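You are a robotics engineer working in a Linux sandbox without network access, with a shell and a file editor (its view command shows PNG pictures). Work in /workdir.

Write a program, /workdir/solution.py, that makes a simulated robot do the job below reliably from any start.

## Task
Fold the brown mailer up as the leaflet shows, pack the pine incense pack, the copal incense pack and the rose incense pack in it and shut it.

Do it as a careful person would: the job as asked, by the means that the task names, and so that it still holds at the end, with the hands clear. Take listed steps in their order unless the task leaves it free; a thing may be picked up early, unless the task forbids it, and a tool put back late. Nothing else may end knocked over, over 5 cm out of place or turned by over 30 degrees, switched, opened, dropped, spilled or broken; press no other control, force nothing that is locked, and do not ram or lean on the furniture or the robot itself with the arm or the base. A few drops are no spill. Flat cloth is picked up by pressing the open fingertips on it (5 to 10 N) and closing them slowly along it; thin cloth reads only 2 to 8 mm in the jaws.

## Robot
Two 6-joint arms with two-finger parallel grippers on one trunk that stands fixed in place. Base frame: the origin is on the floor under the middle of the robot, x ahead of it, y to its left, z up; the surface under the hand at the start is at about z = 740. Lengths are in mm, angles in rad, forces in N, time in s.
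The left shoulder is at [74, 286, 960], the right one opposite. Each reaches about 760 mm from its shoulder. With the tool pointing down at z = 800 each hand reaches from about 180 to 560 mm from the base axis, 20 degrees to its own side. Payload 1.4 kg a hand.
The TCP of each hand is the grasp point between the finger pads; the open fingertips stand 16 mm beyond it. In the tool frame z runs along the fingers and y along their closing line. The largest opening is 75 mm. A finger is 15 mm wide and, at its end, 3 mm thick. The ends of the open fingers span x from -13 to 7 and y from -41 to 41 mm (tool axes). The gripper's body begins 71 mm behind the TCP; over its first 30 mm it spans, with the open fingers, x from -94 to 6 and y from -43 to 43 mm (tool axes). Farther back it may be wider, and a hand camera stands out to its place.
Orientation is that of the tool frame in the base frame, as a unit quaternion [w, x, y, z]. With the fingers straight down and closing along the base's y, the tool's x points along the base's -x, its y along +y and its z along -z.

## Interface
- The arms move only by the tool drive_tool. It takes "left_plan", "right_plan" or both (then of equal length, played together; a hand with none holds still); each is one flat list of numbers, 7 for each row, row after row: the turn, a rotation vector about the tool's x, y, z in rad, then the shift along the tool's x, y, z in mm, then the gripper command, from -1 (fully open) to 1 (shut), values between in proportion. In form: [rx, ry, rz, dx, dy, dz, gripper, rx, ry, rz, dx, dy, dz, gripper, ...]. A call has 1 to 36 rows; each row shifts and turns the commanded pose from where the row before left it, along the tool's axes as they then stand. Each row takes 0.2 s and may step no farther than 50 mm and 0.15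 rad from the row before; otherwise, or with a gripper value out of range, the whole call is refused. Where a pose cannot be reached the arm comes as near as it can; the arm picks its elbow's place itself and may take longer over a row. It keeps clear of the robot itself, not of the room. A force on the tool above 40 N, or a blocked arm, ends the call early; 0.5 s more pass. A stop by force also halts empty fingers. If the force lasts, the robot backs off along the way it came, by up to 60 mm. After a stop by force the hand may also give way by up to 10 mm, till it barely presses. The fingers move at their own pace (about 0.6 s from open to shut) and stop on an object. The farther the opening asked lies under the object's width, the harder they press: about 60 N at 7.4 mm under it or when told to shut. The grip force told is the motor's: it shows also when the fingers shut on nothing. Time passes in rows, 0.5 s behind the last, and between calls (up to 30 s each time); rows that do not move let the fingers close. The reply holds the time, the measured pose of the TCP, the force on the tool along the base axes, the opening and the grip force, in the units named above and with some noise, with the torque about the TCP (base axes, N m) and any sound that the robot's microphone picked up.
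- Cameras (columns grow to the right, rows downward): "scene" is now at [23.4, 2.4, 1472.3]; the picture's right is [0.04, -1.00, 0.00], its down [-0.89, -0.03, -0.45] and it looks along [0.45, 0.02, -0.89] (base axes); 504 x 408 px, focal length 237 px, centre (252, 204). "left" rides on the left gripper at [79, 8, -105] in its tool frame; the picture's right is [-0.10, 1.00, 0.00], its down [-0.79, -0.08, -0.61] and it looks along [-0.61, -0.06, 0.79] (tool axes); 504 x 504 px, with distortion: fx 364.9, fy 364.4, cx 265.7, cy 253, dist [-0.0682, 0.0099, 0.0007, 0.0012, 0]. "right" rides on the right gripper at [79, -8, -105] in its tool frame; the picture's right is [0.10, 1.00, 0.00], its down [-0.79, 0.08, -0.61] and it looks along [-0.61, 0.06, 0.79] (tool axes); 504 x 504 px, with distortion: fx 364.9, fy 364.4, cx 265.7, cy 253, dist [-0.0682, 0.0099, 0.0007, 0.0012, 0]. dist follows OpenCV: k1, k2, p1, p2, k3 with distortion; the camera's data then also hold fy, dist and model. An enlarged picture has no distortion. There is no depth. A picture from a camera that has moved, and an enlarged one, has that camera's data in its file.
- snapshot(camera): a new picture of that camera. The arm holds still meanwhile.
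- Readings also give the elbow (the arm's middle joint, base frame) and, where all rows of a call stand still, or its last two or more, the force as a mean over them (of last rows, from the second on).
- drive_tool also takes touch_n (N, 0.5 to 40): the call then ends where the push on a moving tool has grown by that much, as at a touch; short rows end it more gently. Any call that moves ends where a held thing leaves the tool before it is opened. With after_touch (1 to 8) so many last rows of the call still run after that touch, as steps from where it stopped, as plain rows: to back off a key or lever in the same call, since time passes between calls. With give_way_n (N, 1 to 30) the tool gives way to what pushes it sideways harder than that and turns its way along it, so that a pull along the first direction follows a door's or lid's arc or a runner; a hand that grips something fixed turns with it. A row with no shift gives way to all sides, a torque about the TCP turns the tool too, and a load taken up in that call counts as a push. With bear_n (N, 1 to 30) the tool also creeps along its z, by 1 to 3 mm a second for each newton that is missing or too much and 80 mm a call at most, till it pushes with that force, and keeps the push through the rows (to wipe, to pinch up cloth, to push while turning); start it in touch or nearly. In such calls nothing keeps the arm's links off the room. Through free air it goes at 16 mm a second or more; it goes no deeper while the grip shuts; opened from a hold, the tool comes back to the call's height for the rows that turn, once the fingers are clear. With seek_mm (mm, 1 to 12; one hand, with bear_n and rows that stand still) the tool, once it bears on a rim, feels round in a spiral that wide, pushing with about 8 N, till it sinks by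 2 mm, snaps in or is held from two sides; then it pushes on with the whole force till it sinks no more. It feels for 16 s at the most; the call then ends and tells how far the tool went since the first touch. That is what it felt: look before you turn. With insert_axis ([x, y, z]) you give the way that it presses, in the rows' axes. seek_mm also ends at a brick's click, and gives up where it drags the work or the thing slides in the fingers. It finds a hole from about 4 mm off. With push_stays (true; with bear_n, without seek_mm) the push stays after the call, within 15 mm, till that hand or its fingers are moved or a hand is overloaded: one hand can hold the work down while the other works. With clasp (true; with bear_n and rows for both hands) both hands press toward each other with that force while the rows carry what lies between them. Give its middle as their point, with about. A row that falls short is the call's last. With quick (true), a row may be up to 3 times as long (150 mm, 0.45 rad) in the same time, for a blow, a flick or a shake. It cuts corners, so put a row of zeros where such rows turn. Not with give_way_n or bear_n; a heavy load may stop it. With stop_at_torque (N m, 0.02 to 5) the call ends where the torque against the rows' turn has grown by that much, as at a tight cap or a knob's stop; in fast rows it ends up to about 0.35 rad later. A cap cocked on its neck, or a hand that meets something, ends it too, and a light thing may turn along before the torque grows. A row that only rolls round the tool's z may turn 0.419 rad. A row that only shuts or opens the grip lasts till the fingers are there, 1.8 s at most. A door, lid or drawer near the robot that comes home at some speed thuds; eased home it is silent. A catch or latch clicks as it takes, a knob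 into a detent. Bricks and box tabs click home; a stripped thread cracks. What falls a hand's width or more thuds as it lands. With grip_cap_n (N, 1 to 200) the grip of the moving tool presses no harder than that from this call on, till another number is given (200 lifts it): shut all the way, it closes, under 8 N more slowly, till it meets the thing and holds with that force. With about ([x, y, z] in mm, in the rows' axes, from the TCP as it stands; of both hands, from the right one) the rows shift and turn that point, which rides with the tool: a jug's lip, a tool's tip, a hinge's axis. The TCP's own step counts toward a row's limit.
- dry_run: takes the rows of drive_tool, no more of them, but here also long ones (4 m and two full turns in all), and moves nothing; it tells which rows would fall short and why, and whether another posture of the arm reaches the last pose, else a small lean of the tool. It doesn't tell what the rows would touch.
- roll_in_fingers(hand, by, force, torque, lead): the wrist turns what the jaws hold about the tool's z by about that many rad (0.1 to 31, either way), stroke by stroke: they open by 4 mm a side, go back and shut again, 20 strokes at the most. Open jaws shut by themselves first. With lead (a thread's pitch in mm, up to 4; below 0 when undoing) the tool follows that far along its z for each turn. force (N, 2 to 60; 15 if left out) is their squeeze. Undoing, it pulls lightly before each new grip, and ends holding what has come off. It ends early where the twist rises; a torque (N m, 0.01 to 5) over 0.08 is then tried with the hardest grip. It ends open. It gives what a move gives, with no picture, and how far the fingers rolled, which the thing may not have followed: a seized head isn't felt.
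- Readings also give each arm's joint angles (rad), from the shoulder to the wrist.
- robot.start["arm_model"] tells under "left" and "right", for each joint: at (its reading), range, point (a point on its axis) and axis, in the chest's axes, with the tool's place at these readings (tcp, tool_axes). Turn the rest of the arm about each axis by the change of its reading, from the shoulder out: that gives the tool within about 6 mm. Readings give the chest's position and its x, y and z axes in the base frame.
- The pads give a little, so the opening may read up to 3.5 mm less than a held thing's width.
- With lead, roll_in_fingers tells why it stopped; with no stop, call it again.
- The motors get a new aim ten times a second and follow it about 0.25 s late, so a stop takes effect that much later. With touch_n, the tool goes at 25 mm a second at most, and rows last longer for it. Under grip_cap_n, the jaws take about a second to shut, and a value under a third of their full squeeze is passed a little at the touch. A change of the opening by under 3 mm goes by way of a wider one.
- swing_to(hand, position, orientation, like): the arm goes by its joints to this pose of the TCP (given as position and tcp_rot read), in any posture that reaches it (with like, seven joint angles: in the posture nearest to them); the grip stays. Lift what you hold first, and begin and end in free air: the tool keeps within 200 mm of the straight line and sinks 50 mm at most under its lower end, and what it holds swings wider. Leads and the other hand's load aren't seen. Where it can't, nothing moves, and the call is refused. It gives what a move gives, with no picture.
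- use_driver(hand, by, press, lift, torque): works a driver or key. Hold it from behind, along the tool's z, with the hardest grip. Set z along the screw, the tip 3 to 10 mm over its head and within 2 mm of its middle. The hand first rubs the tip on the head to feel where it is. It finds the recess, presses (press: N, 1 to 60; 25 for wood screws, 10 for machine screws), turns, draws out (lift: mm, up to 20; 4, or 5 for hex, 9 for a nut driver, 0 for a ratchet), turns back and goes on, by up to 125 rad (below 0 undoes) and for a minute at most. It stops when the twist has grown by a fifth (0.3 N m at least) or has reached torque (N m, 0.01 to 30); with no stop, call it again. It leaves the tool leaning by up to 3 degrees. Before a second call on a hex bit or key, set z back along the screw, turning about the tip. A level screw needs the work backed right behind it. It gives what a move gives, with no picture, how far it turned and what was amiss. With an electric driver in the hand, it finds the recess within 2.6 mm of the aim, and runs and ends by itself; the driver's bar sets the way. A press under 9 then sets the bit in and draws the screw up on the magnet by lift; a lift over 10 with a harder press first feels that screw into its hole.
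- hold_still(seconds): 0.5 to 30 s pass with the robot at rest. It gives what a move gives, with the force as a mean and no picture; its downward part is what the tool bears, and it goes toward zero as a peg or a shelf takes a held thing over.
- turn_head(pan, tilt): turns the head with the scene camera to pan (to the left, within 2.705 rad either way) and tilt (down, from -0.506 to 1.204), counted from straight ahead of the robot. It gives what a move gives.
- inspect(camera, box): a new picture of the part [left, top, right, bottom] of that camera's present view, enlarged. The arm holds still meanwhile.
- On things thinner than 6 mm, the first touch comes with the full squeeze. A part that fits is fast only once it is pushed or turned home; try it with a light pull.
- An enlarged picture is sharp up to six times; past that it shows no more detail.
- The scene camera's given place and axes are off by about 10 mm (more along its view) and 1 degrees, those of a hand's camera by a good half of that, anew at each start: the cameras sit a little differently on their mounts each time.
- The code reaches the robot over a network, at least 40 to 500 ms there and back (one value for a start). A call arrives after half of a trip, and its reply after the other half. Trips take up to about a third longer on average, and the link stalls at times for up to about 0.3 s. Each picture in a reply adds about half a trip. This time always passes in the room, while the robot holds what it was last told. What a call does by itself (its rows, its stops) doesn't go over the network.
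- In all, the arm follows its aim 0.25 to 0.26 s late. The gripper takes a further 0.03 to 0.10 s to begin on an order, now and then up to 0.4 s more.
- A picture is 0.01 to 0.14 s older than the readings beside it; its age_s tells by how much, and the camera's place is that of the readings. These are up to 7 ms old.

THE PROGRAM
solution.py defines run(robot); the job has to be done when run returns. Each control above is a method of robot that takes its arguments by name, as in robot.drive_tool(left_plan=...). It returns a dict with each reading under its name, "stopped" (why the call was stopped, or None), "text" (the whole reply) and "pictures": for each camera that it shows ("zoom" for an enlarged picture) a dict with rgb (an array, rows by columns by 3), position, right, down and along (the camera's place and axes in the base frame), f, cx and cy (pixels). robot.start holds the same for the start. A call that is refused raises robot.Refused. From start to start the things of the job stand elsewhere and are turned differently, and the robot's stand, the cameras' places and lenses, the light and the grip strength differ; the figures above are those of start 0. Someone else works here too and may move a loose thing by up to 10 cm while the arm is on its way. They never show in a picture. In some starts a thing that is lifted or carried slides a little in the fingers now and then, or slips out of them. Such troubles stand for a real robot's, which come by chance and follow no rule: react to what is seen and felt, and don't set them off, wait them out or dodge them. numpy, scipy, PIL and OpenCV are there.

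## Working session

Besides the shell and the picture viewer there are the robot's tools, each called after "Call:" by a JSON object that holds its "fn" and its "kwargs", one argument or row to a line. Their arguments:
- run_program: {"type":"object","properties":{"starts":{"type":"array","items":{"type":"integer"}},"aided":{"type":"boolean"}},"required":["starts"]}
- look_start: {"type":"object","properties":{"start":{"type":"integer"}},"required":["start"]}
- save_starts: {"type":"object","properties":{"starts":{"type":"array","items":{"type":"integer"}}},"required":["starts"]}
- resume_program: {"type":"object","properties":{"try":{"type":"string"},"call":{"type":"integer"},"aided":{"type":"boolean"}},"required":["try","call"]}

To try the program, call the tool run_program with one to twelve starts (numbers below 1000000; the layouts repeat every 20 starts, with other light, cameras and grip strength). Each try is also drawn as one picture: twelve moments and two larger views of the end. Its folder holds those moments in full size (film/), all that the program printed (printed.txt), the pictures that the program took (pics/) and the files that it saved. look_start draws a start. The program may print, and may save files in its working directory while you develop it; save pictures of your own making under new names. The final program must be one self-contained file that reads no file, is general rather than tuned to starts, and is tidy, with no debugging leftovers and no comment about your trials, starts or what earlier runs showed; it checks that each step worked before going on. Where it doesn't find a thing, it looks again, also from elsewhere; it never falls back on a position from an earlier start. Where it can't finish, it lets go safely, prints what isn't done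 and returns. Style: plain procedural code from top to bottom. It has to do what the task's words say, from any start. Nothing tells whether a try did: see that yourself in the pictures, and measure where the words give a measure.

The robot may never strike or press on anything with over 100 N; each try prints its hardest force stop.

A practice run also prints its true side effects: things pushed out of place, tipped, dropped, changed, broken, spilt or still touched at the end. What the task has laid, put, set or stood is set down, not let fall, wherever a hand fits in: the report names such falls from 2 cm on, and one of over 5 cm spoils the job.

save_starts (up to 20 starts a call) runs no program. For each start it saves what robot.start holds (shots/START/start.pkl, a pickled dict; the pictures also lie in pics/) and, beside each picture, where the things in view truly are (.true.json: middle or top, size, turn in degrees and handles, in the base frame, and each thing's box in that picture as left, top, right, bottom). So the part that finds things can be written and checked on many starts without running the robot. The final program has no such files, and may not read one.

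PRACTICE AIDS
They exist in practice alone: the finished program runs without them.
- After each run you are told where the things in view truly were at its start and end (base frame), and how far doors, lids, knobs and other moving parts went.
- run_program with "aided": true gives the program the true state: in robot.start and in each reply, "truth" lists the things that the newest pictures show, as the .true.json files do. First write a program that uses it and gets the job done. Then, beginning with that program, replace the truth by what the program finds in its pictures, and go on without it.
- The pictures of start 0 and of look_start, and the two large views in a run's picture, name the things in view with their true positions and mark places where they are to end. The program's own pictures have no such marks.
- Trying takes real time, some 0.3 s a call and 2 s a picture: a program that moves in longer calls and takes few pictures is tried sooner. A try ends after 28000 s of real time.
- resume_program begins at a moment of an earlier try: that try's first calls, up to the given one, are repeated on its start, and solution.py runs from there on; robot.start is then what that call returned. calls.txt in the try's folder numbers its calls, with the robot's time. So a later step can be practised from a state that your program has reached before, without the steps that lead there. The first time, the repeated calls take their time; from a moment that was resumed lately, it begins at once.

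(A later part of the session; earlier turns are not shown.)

Call:
{"fn": "run_program", "kwargs": {
  "starts": [100,101,103,104,105,106,108,109,110,111],
  "aided": true
}}

```text
start 100: the program ran to its end; ended at 924 s after 510 calls; force stops 1, the hardest at 40 N; side effects: none; picture: runs/074_start100/film.png
truly, at the start (base frame, mm): brown mailer middle [307.0, -18.0, 741.0], turned -89.0 degrees; pine incense pack middle [286.0, 317.0, 748.0], turned -98.0 degrees; brown mailer inside top [311.0, -18.0, 743.0], turned -89.0 degrees; copal incense pack middle [499.0, -243.0, 748.0], turned -89.0 degrees; rose incense pack middle [408.0, -350.0, 748.0], turned 74.0 degrees; brown mailer right wall top middle [309.0, -205.0, 741.0], turned to -0.0 degrees (shut 90.0, open 0.0); brown mailer right inner wall middle [309.0, -243.0, 741.0], turned to -0.0 degrees (shut 90.0, open 0.0); brown mailer left outer wall middle [305.0, 131.0, 741.0], turned to -0.0 degrees (shut 90.0, open 0.0); brown mailer right outer wall middle [309.0, -167.0, 741.0], turned to -0.0 degrees (shut 90.0, open 0.0); brown mailer left back ear middle [387.0, 114.0, 741.0], turned to 0.0 degrees (shut 90.0, open 0.0); brown mailer left wall top middle [305.0, 170.0, 741.0], turned to -0.0 degrees (shut 90.0, open 0.0); brown mailer right back ear middle [390.0, -147.0, 741.0], turned to 0.0 degrees (shut 90.0, open 0.0); brown mailer left front ear middle [224.0, 112.0, 741.0], turned to -0.0 degrees (shut 90.0, open 0.0); brown mailer left inner wall middle [304.0, 208.0, 741.0], turned to -0.0 degrees (shut 90.0, open 0.0); brown mailer right front ear middle [227.0, -149.0, 741.0], turned to -0.0 degrees (shut 90.0, open 0.0); brown mailer back wall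 middle [390.0, -17.0, 741.0], turned to -0.0 degrees (shut 90.0, open 0.0)
truly, at the end (base frame, mm): brown mailer middle [382.0, -4.0, 741.0], turned -101.0 degrees; pine incense pack middle [401.0, 6.0, 751.0], turned 162.0 degrees; mould wall middle [327.0, -505.0, 763.0], turned -90.0 degrees; mould wall middle [358.0, -505.0, 763.0], turned -90.0 degrees; mould wall middle [296.0, -505.0, 763.0], turned -90.0 degrees; rammer middle [396.0, -505.0, 771.0], turned -90.0 degrees; mould wall middle [265.0, -505.0, 763.0], turned -90.0 degrees; parts rack middle [370.0, -505.0, 749.0], turned -90.0 degrees; rammer middle [436.0, -505.0, 771.0], turned -90.0 degrees; brown mailer right wall top middle [362.0, -113.0, 813.0], turned to 82.0 degrees (shut 90.0, open 0.0); rammer middle [476.0, -505.0, 771.0], turned -90.0 degrees; brown mailer left wall top middle [402.0, 104.0, 813.0], turned to 82.1 degrees (shut 90.0, open 0.0); brown mailer left front ear middle [372.0, 110.0, 778.0], turned to 89.4 degrees (shut 90.0, open 0.0); brown mailer right outer wall middle [361.0, -116.0, 777.0], turned to 89.7 degrees (shut 90.0, open 0.0); brown mailer right inner wall middle [362.0, -109.0, 779.0], turned to 97.4 degrees (shut 90.0, open 0.0); brown mailer right front ear middle [331.0, -107.0, 778.0], turned to 89.4 degrees (shut 90.0, open 0.0)
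truly, parts that move: brown mailer right wall top turns from 90 (shut) to 0 (open) degrees: -0 at the start, -3.8 to 90.5 on the way, 82 at the end; brown mailer right inner wall turns from 90 (shut) to 0 (open) degrees: -0 at the start, -0.1 to 144.8 on the way, 97.4 at the end; brown mailer left outer wall turns from 90 (shut) to 0 (open) degrees: -0 at the start, -0.2 to 90.2 on the way, 89.7 at the end; brown mailer right outer wall turns from 90 (shut) to 0 (open) degrees: -0 at the start, -0.3 to 90.2 on the way, 89.7 at the end; brown mailer left back ear turns from 90 (shut) to 0 (open) degrees: 0 at the start, -0.1 to 122.4 on the way, 89.4 at the end; brown mailer left wall top turns from 90 (shut) to 0 (open) degrees: -0 at the start, -2.4 to 91.6 on the way, 82.1 at the end; brown mailer right back ear turns from 90 (shut) to 0 (open) degrees: 0 at the start, 0 to 114.6 on the way, 89.3 at the end; brown mailer left front ear turns from 90 (shut) to 0 (open) degrees: -0 at the start, -0 to 117.7 on the way, 89.4 at the end
The mailer is folded, packed and shut.

start 101: the program ran to its end; ended at 85 s after 64 calls; force stops 0; side effects: none; picture: runs/074_start101/film.png
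truly, at the start (base frame, mm): brown mailer middle [293.0, 69.0, 741.0], turned -98.0 degrees; pine incense pack middle [364.0, 391.0, 748.0], turned -75.0 degrees; brown mailer inside top [297.0, 69.0, 743.0], turned -98.0 degrees; copal incense pack middle [475.0, -159.0, 748.0], turned -84.0 degrees; rose incense pack middle [424.0, -254.0, 748.0], turned 80.0 degrees; brown mailer right back ear middle [355.0, -72.0, 741.0], turned to 0.0 degrees (shut 90.0, open 0.0); brown mailer right outer wall middle [272.0, -78.0, 741.0], turned to -0.0 degrees (shut 90.0, open 0.0); brown mailer right wall top middle [266.0, -116.0, 741.0], turned to -0.0 degrees (shut 90.0, open 0.0); brown mailer right inner wall middle [261.0, -154.0, 741.0], turned to -0.0 degrees (shut 90.0, open 0.0); brown mailer right lid wing middle [437.0, -81.0, 741.0], turned to 0.0 degrees (shut 90.0, open 0.0); brown mailer right front ear middle [194.0, -48.0, 741.0], turned to -0.0 degrees (shut 90.0, open 0.0); brown mailer back wall middle [376.0, 58.0, 741.0], turned to -0.0 degrees (shut 90.0, open 0.0); brown mailer left outer wall middle [315.0, 217.0, 741.0], turned to -0.0 degrees (shut 90.0, open 0.0); brown mailer left front ear middle [232.0, 211.0, 741.0], turned to -0.0 degrees (shut 90.0, open 0.0); brown mailer left wall top middle [320.0, 255.0, 741.0], turned to -0.0 degrees (shut 90.0, open 0.0); brown mailer lid middle [456.0, 46.0, 741.0], turned to -0.0 degrees (shut 90.0, open 0.0)
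truly, at the end (base frame, mm): brown mailer middle [293.0, 69.0, 741.0], turned -98.0 degrees; pine incense pack middle [364.0, 391.0, 748.0], turned -75.0 degrees; brown mailer inside top [297.0, 69.0, 743.0], turned -98.0 degrees; copal incense pack middle [475.0, -159.0, 748.0], turned -84.0 degrees; rose incense pack middle [424.0, -254.0, 748.0], turned 80.0 degrees; mould wall middle [296.0, -405.0, 763.0], turned -90.0 degrees; mould wall middle [327.0, -405.0, 763.0], turned -90.0 degrees; mould wall middle [265.0, -405.0, 763.0], turned -90.0 degrees; mould wall middle [358.0, -405.0, 763.0], turned -90.0 degrees; rammer middle [396.0, -405.0, 771.0], turned -90.0 degrees; parts rack middle [370.0, -405.0, 749.0], turned -90.0 degrees; rammer middle [436.0, -405.0, 771.0], turned -90.0 degrees; brown mailer left inner wall middle [326.0, 293.0, 741.0], turned to -0.0 degrees (shut 90.0, open 0.0); rammer middle [476.0, -405.0, 771.0], turned -90.0 degrees; brown mailer left wall top middle [320.0, 255.0, 741.0], turned to -0.0 degrees (shut 90.0, open 0.0); brown mailer left outer wall middle [315.0, 217.0, 741.0], turned to -0.0 degrees (shut 90.0, open 0.0)
truly, parts that move: brown mailer right back ear turns from 90 (shut) to 0 (open) degrees: 0 at the start, 0 to 0 on the way, 0 at the end; brown mailer right outer wall turns from 90 (shut) to 0 (open) degrees: -0 at the start, -0 to -0 on the way, -0 at the end; brown mailer right wall top turns from 90 (shut) to 0 (open) degrees: -0 at the start, -0 to -0 on the way, -0 at the end; brown mailer right inner wall turns from 90 (shut) to 0 (open) degrees: -0 at the start, -0 to -0 on the way, -0 at the end; brown mailer right lid wing turns from 90 (shut) to 0 (open) degrees: 0 at the start, 0 to 0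 on the way, 0 at the end; brown mailer right front ear turns from 90 (shut) to 0 (open) degrees: -0 at the start, -0 to -0 on the way, -0 at the end; brown mailer back wall turns from 90 (shut) to 0 (open) degrees: -0 at the start, -0 to -0 on the way, -0 at the end; brown mailer left outer wall turns from 90 (shut) to 0 (open) degrees: -0 at the start, -0 to -0 on the way, -0 at the end
Stopped: there is no room to fold the mailer
Not done: folding the walls, squaring the tray, packing the incense, shutting the lid

start 103: the program ran to its end; ended at 956 s after 498 calls; force stops 4, the hardest at 44 N; side effects: none; picture: runs/074_start103/film.png
truly, at the start (base frame, mm): brown mailer middle [362.0, -10.0, 741.0], turned -93.0 degrees; pine incense pack middle [450.0, 313.0, 748.0], turned -72.0 degrees; brown mailer inside top [366.0, -10.0, 743.0], turned -93.0 degrees; copal incense pack middle [530.0, -226.0, 748.0], turned -79.0 degrees; rose incense pack middle [392.0, -311.0, 748.0], turned -89.0 degrees; brown mailer right inner wall middle [352.0, -236.0, 741.0], turned to -0.0 degrees (shut 90.0, open 0.0); brown mailer right wall top middle [353.0, -198.0, 741.0], turned to -0.0 degrees (shut 90.0, open 0.0); brown mailer right outer wall middle [355.0, -159.0, 741.0], turned to -0.0 degrees (shut 90.0, open 0.0); brown mailer right back ear middle [437.0, -145.0, 741.0], turned to 0.0 degrees (shut 90.0, open 0.0); brown mailer right front ear middle [275.0, -137.0, 741.0], turned to -0.0 degrees (shut 90.0, open 0.0); brown mailer right lid wing middle [519.0, -145.0, 741.0], turned to 0.0 degrees (shut 90.0, open 0.0); blue t-shirt middle [489.0, 640.0, 742.0], its own corners (two of the hem, then the upper outer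 ends) [[229.0, 822.0, 742.0], [229.0, 458.0, 743.0], [616.0, 365.0, 743.0], [616.0, 915.0, 743.0]], the middle of its top edge [713.0, 640.0, 742.0], 100% lying open; mould wall middle [377.0, -455.0, 763.0], turned -90.0 degrees; mould wall middle [408.0, -455.0, 763.0], turned -90.0 degrees; mould wall middle [346.0, -455.0, 763.0], turned -90.0 degrees; rammer middle [446.0, -455.0, 771.0], turned -90.0 degrees
truly, at the end (base frame, mm): brown mailer middle [383.0, 6.0, 741.0], turned -98.0 degrees; pine incense pack middle [391.0, 22.0, 751.0], turned 171.0 degrees; copal incense pack middle [375.0, -7.0, 767.0], turned -12.0 degrees; mould wall middle [315.0, -455.0, 763.0], turned -90.0 degrees; mould wall middle [346.0, -455.0, 763.0], turned -90.0 degrees; mould wall middle [377.0, -455.0, 763.0], turned -90.0 degrees; mould wall middle [408.0, -455.0, 763.0], turned -90.0 degrees; rammer middle [446.0, -455.0, 771.0], turned -90.0 degrees; parts rack middle [420.0, -455.0, 749.0], turned -90.0 degrees; rammer middle [486.0, -455.0, 771.0], turned -90.0 degrees; brown mailer right wall top middle [368.0, -103.0, 813.0], turned to 82.0 degrees (shut 90.0, open 0.0); brown mailer left wall top middle [398.0, 115.0, 813.0], turned to 82.6 degrees (shut 90.0, open 0.0); brown mailer right outer wall middle [368.0, -106.0, 777.0], turned to 89.6 degrees (shut 90.0, open 0.0); brown mailer left front ear middle [366.0, 120.0, 778.0], turned to 89.3 degrees (shut 90.0, open 0.0); brown mailer right lid wing middle [368.0, -95.0, 795.0], turned to 89.0 degrees (shut 90.0, open 0.0); rammer middle [526.0, -455.0, 771.0], turned -90.0 degrees
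truly, parts that move: brown mailer right inner wall turns from 90 (shut) to 0 (open) degrees: -0 at the start, -0 to 142.4 on the way, 97.4 at the end; brown mailer right wall top turns from 90 (shut) to 0 (open) degrees: -0 at the start, -2.7 to 89.9 on the way, 82 at the end; brown mailer right outer wall turns from 90 (shut) to 0 (open) degrees: -0 at the start, -0.2 to 90.2 on the way, 89.6 at the end; brown mailer right back ear turns from 90 (shut) to 0 (open) degrees: 0 at the start, -0.1 to 111.7 on the way, 89.3 at the end; brown mailer right front ear turns from 90 (shut) to 0 (open) degrees: -0 at the start, -0.1 to 112.9 on the way, 89.3 at the end; brown mailer right lid wing turns from 90 (shut) to 0 (open) degrees: 0 at the start, 0 to 172 on the way, 89 at the end; brown mailer left inner wall turns from 90 (shut) to 0 (open) degrees: -0 at the start, -0 to 142.1 on the way, 96.7 at the end; brown mailer left front ear turns from 90 (shut) to 0 (open) degrees: -0 at the start, -0.2 to 116.8 on the way, 89.3 at the end
The mailer is folded, packed and shut.

start 104: the program ran to its end; ended at 70 s after 60 calls; force stops 0; side effects: none; picture: runs/074_start104/film.png
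truly, at the start (base frame, mm): brown mailer middle [353.0, -4.0, 741.0], turned -89.0 degrees; pine incense pack middle [460.0, 311.0, 748.0], turned -107.0 degrees; brown mailer inside top [357.0, -3.0, 743.0], turned -89.0 degrees; copal incense pack middle [556.0, -210.0, 748.0], turned -102.0 degrees; rose incense pack middle [509.0, -299.0, 748.0], turned 102.0 degrees; mould wall middle [315.0, -455.0, 763.0], turned -90.0 degrees; mould wall middle [346.0, -455.0, 763.0], turned -90.0 degrees; brown mailer left front ear middle [270.0, 126.0, 741.0], turned to -0.0 degrees (shut 90.0, open 0.0); mould wall middle [377.0, -455.0, 763.0], turned -90.0 degrees; brown mailer front wall middle [271.0, -5.0, 741.0], turned to -0.0 degrees (shut 90.0, open 0.0); mould wall middle [408.0, -455.0, 763.0], turned -90.0 degrees; brown mailer left outer wall middle [351.0, 145.0, 741.0], turned to -0.0 degrees (shut 90.0, open 0.0); brown mailer left wall top middle [350.0, 184.0, 741.0], turned to -0.0 degrees (shut 90.0, open 0.0); parts rack middle [420.0, -455.0, 749.0], turned -90.0 degrees; rammer middle [446.0, -455.0, 771.0], turned -90.0 degrees; brown mailer left inner wall middle [349.0, 222.0, 741.0], turned to -0.0 degrees (shut 90.0, open 0.0)
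truly, at the end (base frame, mm): brown mailer middle [353.0, -4.0, 741.0], turned -89.0 degrees; pine incense pack middle [460.0, 311.0, 748.0], turned -107.0 degrees; brown mailer inside top [357.0, -3.0, 743.0], turned -89.0 degrees; copal incense pack middle [556.0, -210.0, 748.0], turned -102.0 degrees; rose incense pack middle [509.0, -299.0, 748.0], turned 102.0 degrees; mould wall middle [315.0, -455.0, 763.0], turned -90.0 degrees; mould wall middle [346.0, -455.0, 763.0], turned -90.0 degrees; mould wall middle [377.0, -455.0, 763.0], turned -90.0 degrees; mould wall middle [408.0, -455.0, 763.0], turned -90.0 degrees; rammer middle [446.0, -455.0, 771.0], turned -90.0 degrees; parts rack middle [420.0, -455.0, 749.0], turned -90.0 degrees; rammer middle [486.0, -455.0, 771.0], turned -90.0 degrees; brown mailer right inner wall middle [358.0, -229.0, 741.0], turned to -0.0 degrees (shut 90.0, open 0.0); rammer middle [526.0, -455.0, 771.0], turned -90.0 degrees; brown mailer left inner wall middle [349.0, 222.0, 741.0], turned to -0.0 degrees (shut 90.0, open 0.0); brown mailer right wall top middle [357.0, -191.0, 741.0], turned to -0.0 degrees (shut 90.0, open 0.0)
truly, parts that move: brown mailer left front ear turns from 90 (shut) to 0 (open) degrees: -0 at the start, -0 to -0 on the way, -0 at the end; brown mailer front wall turns from 90 (shut) to 0 (open) degrees: -0 at the start, -0 to -0 on the way, -0 at the end; brown mailer left outer wall turns from 90 (shut) to 0 (open) degrees: -0 at the start, -0 to -0 on the way, -0 at the end; brown mailer left wall top turns from 90 (shut) to 0 (open) degrees: -0 at the start, -0 to -0 on the way, -0 at the end; brown mailer left inner wall turns from 90 (shut) to 0 (open) degrees: -0 at the start, -0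 to -0 on the way, -0 at the end; brown mailer right inner wall turns from 90 (shut) to 0 (open) degrees: -0 at the start, -0 to -0 on the way, -0 at the end; brown mailer right wall top turns from 90 (shut) to 0 (open) degrees: -0 at the start, -0 to -0 on the way, -0 at the end; brown mailer left back ear turns from 90 (shut) to 0 (open) degrees: 0 at the start, 0 to 0 on the way, 0 at the end
EXC ValueError('zero-size array to reduction operation minimum which has no identity') [] ['run:2006', 'survey:731', '<genexpr>:731', 'calibrate:710', 'fingertip_pixels:436']

start 105: the program ran to its end; ended at 1093 s after 507 calls; force stops 0; side effects: none; picture: runs/074_start105/film.png
truly, at the start (base frame, mm): brown mailer middle [337.0, 71.0, 741.0], turned -64.0 degrees; pine incense pack middle [410.0, 349.0, 748.0], turned -62.0 degrees; brown mailer inside top [340.0, 72.0, 743.0], turned -64.0 degrees; copal incense pack middle [548.0, -174.0, 748.0], turned -74.0 degrees; rose incense pack middle [443.0, -265.0, 748.0], turned -85.0 degrees; mould wall middle [315.0, -455.0, 763.0], turned -90.0 degrees; mould wall middle [346.0, -455.0, 763.0], turned -90.0 degrees; mould wall middle [377.0, -455.0, 763.0], turned -90.0 degrees; brown mailer left outer wall middle [272.0, 205.0, 741.0], turned to -0.0 degrees (shut 90.0, open 0.0); mould wall middle [408.0, -455.0, 763.0], turned -90.0 degrees; brown mailer left wall top middle [255.0, 240.0, 741.0], turned to -0.0 degrees (shut 90.0, open 0.0); brown mailer left back ear middle [353.0, 224.0, 741.0], turned to 0.0 degrees (shut 90.0, open 0.0); brown mailer left front ear middle [207.0, 153.0, 741.0], turned to -0.0 degrees (shut 90.0, open 0.0); brown mailer left inner wall middle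 [239.0, 274.0, 741.0], turned to -0.0 degrees (shut 90.0, open 0.0); rammer middle [446.0, -455.0, 771.0], turned -90.0 degrees; parts rack middle [420.0, -455.0, 749.0], turned -90.0 degrees
truly, at the end (base frame, mm): brown mailer middle [437.0, -164.0, 788.0], turned -157.0 degrees; pine incense pack middle [443.0, -141.0, 761.0], turned 113.0 degrees; brown mailer inside top [437.0, -163.0, 792.0], turned -157.0 degrees; mould wall middle [346.0, -455.0, 763.0], turned -90.0 degrees; mould wall middle [315.0, -455.0, 763.0], turned -90.0 degrees; mould wall middle [377.0, -455.0, 763.0], turned -90.0 degrees; mould wall middle [408.0, -455.0, 763.0], turned -90.0 degrees; brown mailer right back ear middle [325.0, -181.0, 820.0], turned to 89.4 degrees (shut 90.0, open 0.0); rammer middle [446.0, -455.0, 771.0], turned -90.0 degrees; parts rack middle [420.0, -455.0, 749.0], turned -90.0 degrees; brown mailer right outer wall middle [319.0, -176.0, 795.0], turned to 89.7 degrees (shut 90.0, open 0.0); brown mailer right inner wall middle [325.0, -172.0, 795.0], turned to 98.5 degrees (shut 90.0, open 0.0); rammer middle [486.0, -455.0, 771.0], turned -90.0 degrees; brown mailer right wall top middle [308.0, -142.0, 801.0], turned to 80.8 degrees (shut 90.0, open 0.0); brown mailer back wall middle [427.0, -139.0, 841.0], turned to 91.0 degrees (shut 90.0, open 0.0); brown mailer right lid wing middle [309.0, -125.0, 801.0], turned to 89.2 degrees (shut 90.0, open 0.0)
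truly, parts that move: brown mailer left outer wall turns from 90 (shut) to 0 (open) degrees: -0 at the start, -0.2 to 90.1 on the way, 89.6 at the end; brown mailer left wall top turns from 90 (shut) to 0 (open) degrees: -0 at the start, -3.4 to 84.2 on the way, 80.3 at the end; brown mailer left back ear turns from 90 (shut) to 0 (open) degrees: 0 at the start, -0.9 to 119.7 on the way, 89.3 at the end; brown mailer left front ear turns from 90 (shut) to 0 (open) degrees: -0 at the start, -0 to 123.7 on the way, 89.3 at the end; brown mailer left inner wall turns from 90 (shut) to 0 (open) degrees: -0 at the start, -0 to 138.7 on the way, 97.1 at the end; brown mailer back wall turns from 90 (shut) to 0 (open) degrees: -0 at the start, -0.4 to 106.3 on the way, 91 at the end; brown mailer front wall turns from 90 (shut) to 0 (open) degrees: -0 at the start, -0 to 109.7 on the way, 79.9 at the end; brown mailer left lid wing turns from 90 (shut) to 0 (open) degrees: 0 at the start, 0 to 172 on the way, 93.5 at the end
Stopped: toppled
Not done: shutting the lid

start 106: the program ran to its end; ended at 846 s after 472 calls; force stops 1, the hardest at 40 N; side effects: none; picture: runs/074_start106/film.png
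truly, at the start (base frame, mm): brown mailer middle [357.0, 61.0, 741.0], turned -95.0 degrees; pine incense pack middle [392.0, 395.0, 748.0], turned -60.0 degrees; brown mailer inside top [361.0, 60.0, 743.0], turned -95.0 degrees; copal incense pack middle [500.0, -152.0, 748.0], turned -90.0 degrees; rose incense pack middle [519.0, -214.0, 748.0], turned -89.0 degrees; brown mailer left outer wall middle [370.0, 209.0, 741.0], turned to -0.0 degrees (shut 90.0, open 0.0); brown mailer left front ear middle [287.0, 198.0, 741.0], turned to -0.0 degrees (shut 90.0, open 0.0); brown mailer left wall top middle [373.0, 248.0, 741.0], turned to -0.0 degrees (shut 90.0, open 0.0); brown mailer left inner wall middle [376.0, 286.0, 741.0], turned to -0.0 degrees (shut 90.0, open 0.0); brown mailer left back ear middle [449.0, 184.0, 741.0], turned to 0.0 degrees (shut 90.0, open 0.0); mould wall middle [315.0, -405.0, 763.0], turned -90.0 degrees; brown mailer front wall middle [274.0, 68.0, 741.0], turned to -0.0 degrees (shut 90.0, open 0.0); mould wall middle [346.0, -405.0, 763.0], turned -90.0 degrees; mould wall middle [377.0, -405.0, 763.0], turned -90.0 degrees; brown mailer back wall middle [440.0, 54.0, 741.0], turned to -0.0 degrees (shut 90.0, open 0.0); mould wall middle [408.0, -405.0, 763.0], turned -90.0 degrees
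truly, at the end (base frame, mm): brown mailer middle [388.0, 3.0, 741.0], turned -96.0 degrees; pine incense pack middle [407.0, 15.0, 751.0], turned 168.0 degrees; copal incense pack middle [394.0, -5.0, 767.0], turned -16.0 degrees; mould wall middle [346.0, -405.0, 763.0], turned -90.0 degrees; mould wall middle [315.0, -405.0, 763.0], turned -90.0 degrees; mould wall middle [377.0, -405.0, 763.0], turned -90.0 degrees; mould wall middle [408.0, -405.0, 763.0], turned -90.0 degrees; rammer middle [446.0, -405.0, 771.0], turned -90.0 degrees; parts rack middle [420.0, -405.0, 749.0], turned -90.0 degrees; rammer middle [486.0, -405.0, 771.0], turned -90.0 degrees; rammer middle [526.0, -405.0, 771.0], turned -90.0 degrees; brown mailer right wall top middle [377.0, -106.0, 813.0], turned to 81.4 degrees (shut 90.0, open 0.0); brown mailer left wall top middle [399.0, 113.0, 813.0], turned to 81.9 degrees (shut 90.0, open 0.0); brown mailer right outer wall middle [377.0, -110.0, 777.0], turned to 89.7 degrees (shut 90.0, open 0.0); brown mailer right inner wall middle [377.0, -103.0, 779.0], turned to 98.0 degrees (shut 90.0, open 0.0); brown mailer left outer wall middle [399.0, 116.0, 777.0], turned to 89.7 degrees (shut 90.0, open 0.0)
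truly, parts that move: brown mailer left outer wall turns from 90 (shut) to 0 (open) degrees: -0 at the start, -0.2 to 90.2 on the way, 89.7 at the end; brown mailer left front ear turns from 90 (shut) to 0 (open) degrees: -0 at the start, -0.1 to 112.2 on the way, 89.4 at the end; brown mailer left wall top turns from 90 (shut) to 0 (open) degrees: -0 at the start, -2.8 to 88.1 on the way, 81.9 at the end; brown mailer left inner wall turns from 90 (shut) to 0 (open) degrees: -0 at the start, -0 to 142 on the way, 97.4 at the end; brown mailer left back ear turns from 90 (shut) to 0 (open) degrees: 0 at the start, 0 to 116.5 on the way, 89.4 at the end; brown mailer front wall turns from 90 (shut) to 0 (open) degrees: -0 at the start, -0 to 113.4 on the way, 89 at the end; brown mailer back wall turns from 90 (shut) to 0 (open) degrees: -0 at the start, -0.5 to 105.8 on the way, 91.1 at the end; brown mailer left lid wing turns from 90 (shut) to 0 (open) degrees: 0 at the start, 0 to 172 on the way, 89.2 at the end
The mailer is folded, packed and shut.

start 108: the program ran to its end; ended at 379 s after 232 calls; force stops 1, the hardest at 40 N; side effects: none; picture: runs/074_start108/film.png
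truly, at the start (base frame, mm): brown mailer middle [307.0, 23.0, 741.0], turned -80.0 degrees; pine incense pack middle [469.0, 274.0, 748.0], turned -106.0 degrees; brown mailer inside top [311.0, 23.0, 743.0], turned -80.0 degrees; copal incense pack middle [509.0, -173.0, 748.0], turned -78.0 degrees; rose incense pack middle [535.0, -290.0, 748.0], turned 65.0 degrees; brown mailer right outer wall middle [333.0, -124.0, 741.0], turned to -0.0 degrees (shut 90.0, open 0.0); brown mailer right wall top middle [340.0, -162.0, 741.0], turned to -0.0 degrees (shut 90.0, open 0.0); brown mailer right front ear middle [250.0, -120.0, 741.0], turned to -0.0 degrees (shut 90.0, open 0.0); brown mailer right inner wall middle [347.0, -199.0, 741.0], turned to -0.0 degrees (shut 90.0, open 0.0); brown mailer left outer wall middle [280.0, 169.0, 741.0], turned to -0.0 degrees (shut 90.0, open 0.0); brown mailer right back ear middle [410.0, -92.0, 741.0], turned to 0.0 degrees (shut 90.0, open 0.0); brown mailer left back ear middle [364.0, 166.0, 741.0], turned to 0.0 degrees (shut 90.0, open 0.0); brown mailer left wall top middle [273.0, 208.0, 741.0], turned to -0.0 degrees (shut 90.0, open 0.0); brown mailer left front ear middle [203.0, 137.0, 741.0], turned to -0.0 degrees (shut 90.0, open 0.0); brown mailer left inner wall middle [267.0, 245.0, 741.0], turned to -0.0 degrees (shut 90.0, open 0.0); brown mailer front wall middle [225.0, 8.0, 741.0], turned to -0.0 degrees (shut 90.0, open 0.0)
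truly, at the end (base frame, mm): brown mailer middle [380.0, 53.0, 741.0], turned -89.0 degrees; pine incense pack middle [274.0, 390.0, 748.0], turned -60.0 degrees; brown mailer inside top [384.0, 54.0, 743.0], turned -89.0 degrees; copal incense pack middle [338.0, -274.0, 748.0], turned -89.0 degrees; rose incense pack middle [535.0, -290.0, 748.0], turned 65.0 degrees; brown mailer left inner wall middle [377.0, 180.0, 811.0], turned to 79.5 degrees (shut 90.0, open 0.0); brown mailer left wall top middle [376.0, 213.0, 799.0], turned to 36.1 degrees (shut 90.0, open 0.0); brown mailer left front ear middle [319.0, 173.0, 778.0], turned to 57.5 degrees (shut 90.0, open 0.0); brown mailer left outer wall middle [377.0, 190.0, 769.0], turned to 49.7 degrees (shut 90.0, open 0.0); brown mailer front wall middle [308.0, 52.0, 767.0], turned to 46.7 degrees (shut 90.0, open 0.0); brown mailer back wall middle [452.0, 55.0, 767.0], turned to 45.5 degrees (shut 90.0, open 0.0); brown mailer lid middle [509.0, 56.0, 825.0], turned to -0.1 degrees (shut 90.0, open 0.0); brown mailer right front ear middle [312.0, -79.0, 766.0], turned to 0.4 degrees (shut 90.0, open 0.0); brown mailer right lid wing middle [511.0, -72.0, 824.0], turned to 0.0 degrees (shut 90.0, open 0.0); brown mailer right back ear middle [453.0, -76.0, 766.0], turned to 0.0 degrees (shut 90.0, open 0.0); brown mailer left back ear middle [436.0, 175.0, 778.0], turned to 58.5 degrees (shut 90.0, open 0.0)
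truly, parts that move: brown mailer right outer wall turns from 90 (shut) to 0 (open) degrees: -0 at the start, -0.1 to 0.5 on the way, 0.2 at the end; brown mailer right wall top turns from 90 (shut) to 0 (open) degrees: -0 at the start, -2.5 to 0.9 on the way, -1.4 at the end; brown mailer right front ear turns from 90 (shut) to 0 (open) degrees: -0 at the start, -0 to 0.5 on the way, 0.4 at the end; brown mailer right inner wall turns from 90 (shut) to 0 (open) degrees: -0 at the start, -0.1 to 49.1 on the way, 16.2 at the end; brown mailer left outer wall turns from 90 (shut) to 0 (open) degrees: -0 at the start, -0.2 to 90.1 on the way, 49.7 at the end; brown mailer right back ear turns from 90 (shut) to 0 (open) degrees: 0 at the start, 0 to 0.1 on the way, 0 at the end; brown mailer left back ear turns from 90 (shut) to 0 (open) degrees: 0 at the start, 0 to 118.4 on the way, 58.5 at the end; brown mailer left wall top turns from 90 (shut) to 0 (open) degrees: -0 at the start, -2.5 to 68.6 on the way, 36.1 at the end
Stopped: the left side wall didn't lock
Not done: folding the walls, squaring the tray, packing the incense, shutting the lid

start 109: the program ran to its end; ended at 922 s after 511 calls; force stops 1, the hardest at 40 N; side effects: none; picture: runs/074_start109/film.png
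truly, at the start (base frame, mm): brown mailer middle [303.0, -95.0, 741.0], turned -90.0 degrees; pine incense pack middle [250.0, 259.0, 748.0], turned -83.0 degrees; brown mailer inside top [307.0, -95.0, 743.0], turned -90.0 degrees; copal incense pack middle [486.0, -298.0, 748.0], turned -96.0 degrees; rose incense pack middle [450.0, -368.0, 748.0], turned -91.0 degrees; brown mailer left front ear middle [222.0, 37.0, 741.0], turned to -0.0 degrees (shut 90.0, open 0.0); brown mailer left outer wall middle [304.0, 54.0, 741.0], turned to -0.0 degrees (shut 90.0, open 0.0); brown mailer left wall top middle [304.0, 93.0, 741.0], turned to -0.0 degrees (shut 90.0, open 0.0); brown mailer front wall middle [220.0, -94.0, 741.0], turned to -0.0 degrees (shut 90.0, open 0.0); brown mailer left back ear middle [385.0, 35.0, 741.0], turned to 0.0 degrees (shut 90.0, open 0.0); brown mailer left inner wall middle [304.0, 131.0, 741.0], turned to -0.0 degrees (shut 90.0, open 0.0); brown mailer back wall middle [386.0, -95.0, 741.0], turned to -0.0 degrees (shut 90.0, open 0.0); brown mailer right outer wall middle [302.0, -244.0, 741.0], turned to -0.0 degrees (shut 90.0, open 0.0); brown mailer right wall top middle [301.0, -283.0, 741.0], turned to -0.0 degrees (shut 90.0, open 0.0); brown mailer right back ear middle [383.0, -226.0, 741.0], turned to 0.0 degrees (shut 90.0, open 0.0); brown mailer right inner wall middle [301.0, -320.0, 741.0], turned to -0.0 degrees (shut 90.0, open 0.0)
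truly, at the end (base frame, mm): brown mailer middle [385.0, 11.0, 741.0], turned -97.0 degrees; pine incense pack middle [396.0, 15.0, 751.0], turned 170.0 degrees; brown mailer right wall top middle [371.0, -99.0, 813.0], turned to 85.7 degrees (shut 90.0, open 0.0); brown mailer left wall top middle [399.0, 120.0, 813.0], turned to 86.3 degrees (shut 90.0, open 0.0); mould wall middle [327.0, -555.0, 763.0], turned -90.0 degrees; mould wall middle [358.0, -555.0, 763.0], turned -90.0 degrees; mould wall middle [296.0, -555.0, 763.0], turned -90.0 degrees; blue t-shirt middle [439.0, 540.0, 742.0], its own corners (two of the hem, then the upper outer ends) [[179.0, 722.0, 742.0], [179.0, 358.0, 743.0], [566.0, 265.0, 743.0], [566.0, 815.0, 743.0]], the middle of its top edge [663.0, 540.0, 742.0], 100% lying open; rammer middle [396.0, -555.0, 771.0], turned -90.0 degrees; brown mailer right outer wall middle [371.0, -102.0, 777.0], turned to 89.6 degrees (shut 90.0, open 0.0); brown mailer left outer wall middle [399.0, 123.0, 777.0], turned to 89.6 degrees (shut 90.0, open 0.0); mould wall middle [265.0, -555.0, 763.0], turned -90.0 degrees; brown mailer right front ear middle [343.0, -95.0, 776.0], turned to 89.4 degrees (shut 90.0, open 0.0); brown mailer right inner wall middle [372.0, -95.0, 778.0], turned to 93.7 degrees (shut 90.0, open 0.0); parts rack middle [370.0, -555.0, 749.0], turned -90.0 degrees; brown mailer left inner wall middle [398.0, 116.0, 778.0], turned to 93.1 degrees (shut 90.0, open 0.0)
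truly, parts that move: brown mailer left front ear turns from 90 (shut) to 0 (open) degrees: -0 at the start, -0 to 113.4 on the way, 89.4 at the end; brown mailer left outer wall turns from 90 (shut) to 0 (open) degrees: -0 at the start, -0.2 to 90.7 on the way, 89.6 at the end; brown mailer left wall top turns from 90 (shut) to 0 (open) degrees: -0 at the start, -2.1 to 91.9 on the way, 86.3 at the end; brown mailer front wall turns from 90 (shut) to 0 (open) degrees: -0 at the start, -0 to 113.7 on the way, 87.4 at the end; brown mailer left back ear turns from 90 (shut) to 0 (open) degrees: 0 at the start, 0 to 112.5 on the way, 89.4 at the end; brown mailer left inner wall turns from 90 (shut) to 0 (open) degrees: -0 at the start, -0 to 138.7 on the way, 93.1 at the end; brown mailer back wall turns from 90 (shut) to 0 (open) degrees: -0 at the start, -0.4 to 105.9 on the way, 91.1 at the end; brown mailer right outer wall turns from 90 (shut) to 0 (open) degrees: -0 at the start, -0.2 to 90.2 on the way, 89.6 at the end
The mailer is folded, packed and shut.

start 110: the program ran to its end; ended at 874 s after 512 calls; force stops 4, the hardest at 43 N; side effects: none; picture: runs/074_start110/film.png
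truly, at the start (base frame, mm): brown mailer middle [315.0, -61.0, 741.0], turned -88.0 degrees; pine incense pack middle [275.0, 279.0, 748.0], turned -88.0 degrees; brown mailer inside top [319.0, -61.0, 743.0], turned -88.0 degrees; copal incense pack middle [514.0, -308.0, 748.0], turned -92.0 degrees; rose incense pack middle [418.0, -365.0, 748.0], turned -91.0 degrees; brown mailer right wall top middle [321.0, -249.0, 741.0], turned to -0.0 degrees (shut 90.0, open 0.0); brown mailer left front ear middle [229.0, 66.0, 741.0], turned to -0.0 degrees (shut 90.0, open 0.0); brown mailer left outer wall middle [309.0, 87.0, 741.0], turned to -0.0 degrees (shut 90.0, open 0.0); brown mailer right outer wall middle [320.0, -210.0, 741.0], turned to -0.0 degrees (shut 90.0, open 0.0); brown mailer right inner wall middle [323.0, -287.0, 741.0], turned to -0.0 degrees (shut 90.0, open 0.0); brown mailer left wall top middle [308.0, 126.0, 741.0], turned to -0.0 degrees (shut 90.0, open 0.0); brown mailer right front ear middle [238.0, -195.0, 741.0], turned to -0.0 degrees (shut 90.0, open 0.0); brown mailer left inner wall middle [307.0, 164.0, 741.0], turned to -0.0 degrees (shut 90.0, open 0.0); brown mailer right back ear middle [401.0, -189.0, 741.0], turned to 0.0 degrees (shut 90.0, open 0.0); brown mailer left back ear middle [391.0, 72.0, 741.0], turned to 0.0 degrees (shut 90.0, open 0.0); brown mailer front wall middle [232.0, -64.0, 741.0], turned to -0.0 degrees (shut 90.0, open 0.0)
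truly, at the end (base frame, mm): brown mailer middle [456.0, -79.0, 741.0], turned -87.0 degrees; pine incense pack middle [434.0, -63.0, 751.0], turned -177.0 degrees; brown mailer inside top [460.0, -79.0, 743.0], turned -87.0 degrees; copal incense pack middle [410.0, -93.0, 762.0], turned 3.0 degrees; rose incense pack middle [396.0, -98.0, 769.0], turned 3.0 degrees; brown mailer right front ear middle [391.0, -192.0, 774.0], turned to 89.0 degrees (shut 90.0, open 0.0); brown mailer right wall top middle [460.0, -189.0, 813.0], turned to 79.4 degrees (shut 90.0, open 0.0); brown mailer right lid wing middle [470.0, -180.0, 821.0], turned to 92.3 degrees (shut 90.0, open 0.0); brown mailer right outer wall middle [461.0, -193.0, 777.0], turned to 89.6 degrees (shut 90.0, open 0.0); brown mailer right inner wall middle [460.0, -186.0, 779.0], turned to 99.9 degrees (shut 90.0, open 0.0); mould wall middle [327.0, -555.0, 763.0], turned -90.0 degrees; mould wall middle [358.0, -555.0, 763.0], turned -90.0 degrees; mould wall middle [296.0, -555.0, 763.0], turned -90.0 degrees; brown mailer right back ear middle [494.0, -188.0, 779.0], turned to 89.3 degrees (shut 90.0, open 0.0); rammer middle [396.0, -555.0, 771.0], turned -90.0 degrees; mould wall middle [265.0, -555.0, 763.0], turned -90.0 degrees
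truly, parts that move: brown mailer right wall top turns from 90 (shut) to 0 (open) degrees: -0 at the start, -2.1 to 83.8 on the way, 79.4 at the end; brown mailer left front ear turns from 90 (shut) to 0 (open) degrees: -0 at the start, -0 to 110.4 on the way, 89 at the end; brown mailer left outer wall turns from 90 (shut) to 0 (open) degrees: -0 at the start, -0.1 to 90.1 on the way, 89.5 at the end; brown mailer right outer wall turns from 90 (shut) to 0 (open) degrees: -0 at the start, -0.1 to 90.1 on the way, 89.6 at the end; brown mailer right inner wall turns from 90 (shut) to 0 (open) degrees: -0 at the start, -0 to 150.3 on the way, 99.9 at the end; brown mailer left wall top turns from 90 (shut) to 0 (open) degrees: -0 at the start, -2.2 to 89.7 on the way, 80.2 at the end; brown mailer right front ear turns from 90 (shut) to 0 (open) degrees: -0 at the start, -0 to 116.3 on the way, 89 at the end; brown mailer left inner wall turns from 90 (shut) to 0 (open) degrees: -0 at the start, -0 to 148.2 on the way, 99.1 at the end
Stopped: the mailer isn't seen in the shape that it should have
Not done: shutting the lid

start 111: the program ran to its end; ended at 233 s after 181 calls; force stops 0; side effects: none; picture: runs/074_start111/film.png
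truly, at the start (base frame, mm): brown mailer middle [309.0, 12.0, 741.0], turned -75.0 degrees; pine incense pack middle [444.0, 289.0, 748.0], turned -70.0 degrees; brown mailer inside top [312.0, 13.0, 743.0], turned -75.0 degrees; copal incense pack middle [556.0, -207.0, 748.0], turned -87.0 degrees; rose incense pack middle [500.0, -268.0, 748.0], turned -91.0 degrees; brown mailer left outer wall middle [269.0, 156.0, 741.0], turned to -0.0 degrees (shut 90.0, open 0.0); brown mailer left back ear middle [352.0, 160.0, 741.0], turned to 0.0 degrees (shut 90.0, open 0.0); brown mailer left wall top middle [259.0, 193.0, 741.0], turned to -0.0 degrees (shut 90.0, open 0.0); mould wall middle [315.0, -455.0, 763.0], turned -90.0 degrees; brown mailer back wall middle [389.0, 34.0, 741.0], turned to -0.0 degrees (shut 90.0, open 0.0); brown mailer left front ear middle [195.0, 116.0, 741.0], turned to -0.0 degrees (shut 90.0, open 0.0); mould wall middle [346.0, -455.0, 763.0], turned -90.0 degrees; brown mailer left inner wall middle [249.0, 230.0, 741.0], turned to -0.0 degrees (shut 90.0, open 0.0); brown mailer left lid wing middle [432.0, 178.0, 741.0], turned to 0.0 degrees (shut 90.0, open 0.0); mould wall middle [377.0, -455.0, 763.0], turned -90.0 degrees; brown mailer front wall middle [229.0, -10.0, 741.0], turned to -0.0 degrees (shut 90.0, open 0.0)
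truly, at the end (base frame, mm): brown mailer middle [309.0, 12.0, 741.0], turned -75.0 degrees; pine incense pack middle [444.0, 289.0, 748.0], turned -70.0 degrees; brown mailer inside top [312.0, 13.0, 743.0], turned -75.0 degrees; copal incense pack middle [556.0, -207.0, 748.0], turned -87.0 degrees; rose incense pack middle [500.0, -268.0, 748.0], turned -91.0 degrees; mould wall middle [315.0, -455.0, 763.0], turned -90.0 degrees; mould wall middle [346.0, -455.0, 763.0], turned -90.0 degrees; mould wall middle [377.0, -455.0, 763.0], turned -90.0 degrees; mould wall middle [408.0, -455.0, 763.0], turned -90.0 degrees; rammer middle [446.0, -455.0, 771.0], turned -90.0 degrees; parts rack middle [420.0, -455.0, 749.0], turned -90.0 degrees; rammer middle [486.0, -455.0, 771.0], turned -90.0 degrees; brown mailer left inner wall middle [249.0, 230.0, 741.0], turned to -0.0 degrees (shut 90.0, open 0.0); rammer middle [526.0, -455.0, 771.0], turned -90.0 degrees; brown mailer right inner wall middle [368.0, -206.0, 741.0], turned to -0.0 degrees (shut 90.0, open 0.0); brown mailer left wall top middle [259.0, 193.0, 741.0], turned to -0.0 degrees (shut 90.0, open 0.0)
truly, parts that move: brown mailer left outer wall turns from 90 (shut) to 0 (open) degrees: -0 at the start, -0 to -0 on the way, -0 at the end; brown mailer left back ear turns from 90 (shut) to 0 (open) degrees: 0 at the start, 0 to 0 on the way, 0 at the end; brown mailer left wall top turns from 90 (shut) to 0 (open) degrees: -0 at the start, -0 to -0 on the way, -0 at the end; brown mailer back wall turns from 90 (shut) to 0 (open) degrees: -0 at the start, -0 to -0 on the way, -0 at the end; brown mailer left front ear turns from 90 (shut) to 0 (open) degrees: -0 at the start, -0 to -0 on the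 way, -0 at the end; brown mailer left inner wall turns from 90 (shut) to 0 (open) degrees: -0 at the start, -0 to -0 on the way, -0 at the end; brown mailer left lid wing turns from 90 (shut) to 0 (open) degrees: 0 at the start, 0 to 0 on the way, 0 at the end; brown mailer front wall turns from 90 (shut) to 0 (open) degrees: -0 at the start, -0 to -0 on the way, -0 at the end
Stopped: the blank could not be measured
Not done: measuring the blank, folding the walls, squaring the tray, packing the incense, shutting the lid
EXC KeyError('box') [] ['run:2011', 'back_off:1809']
```

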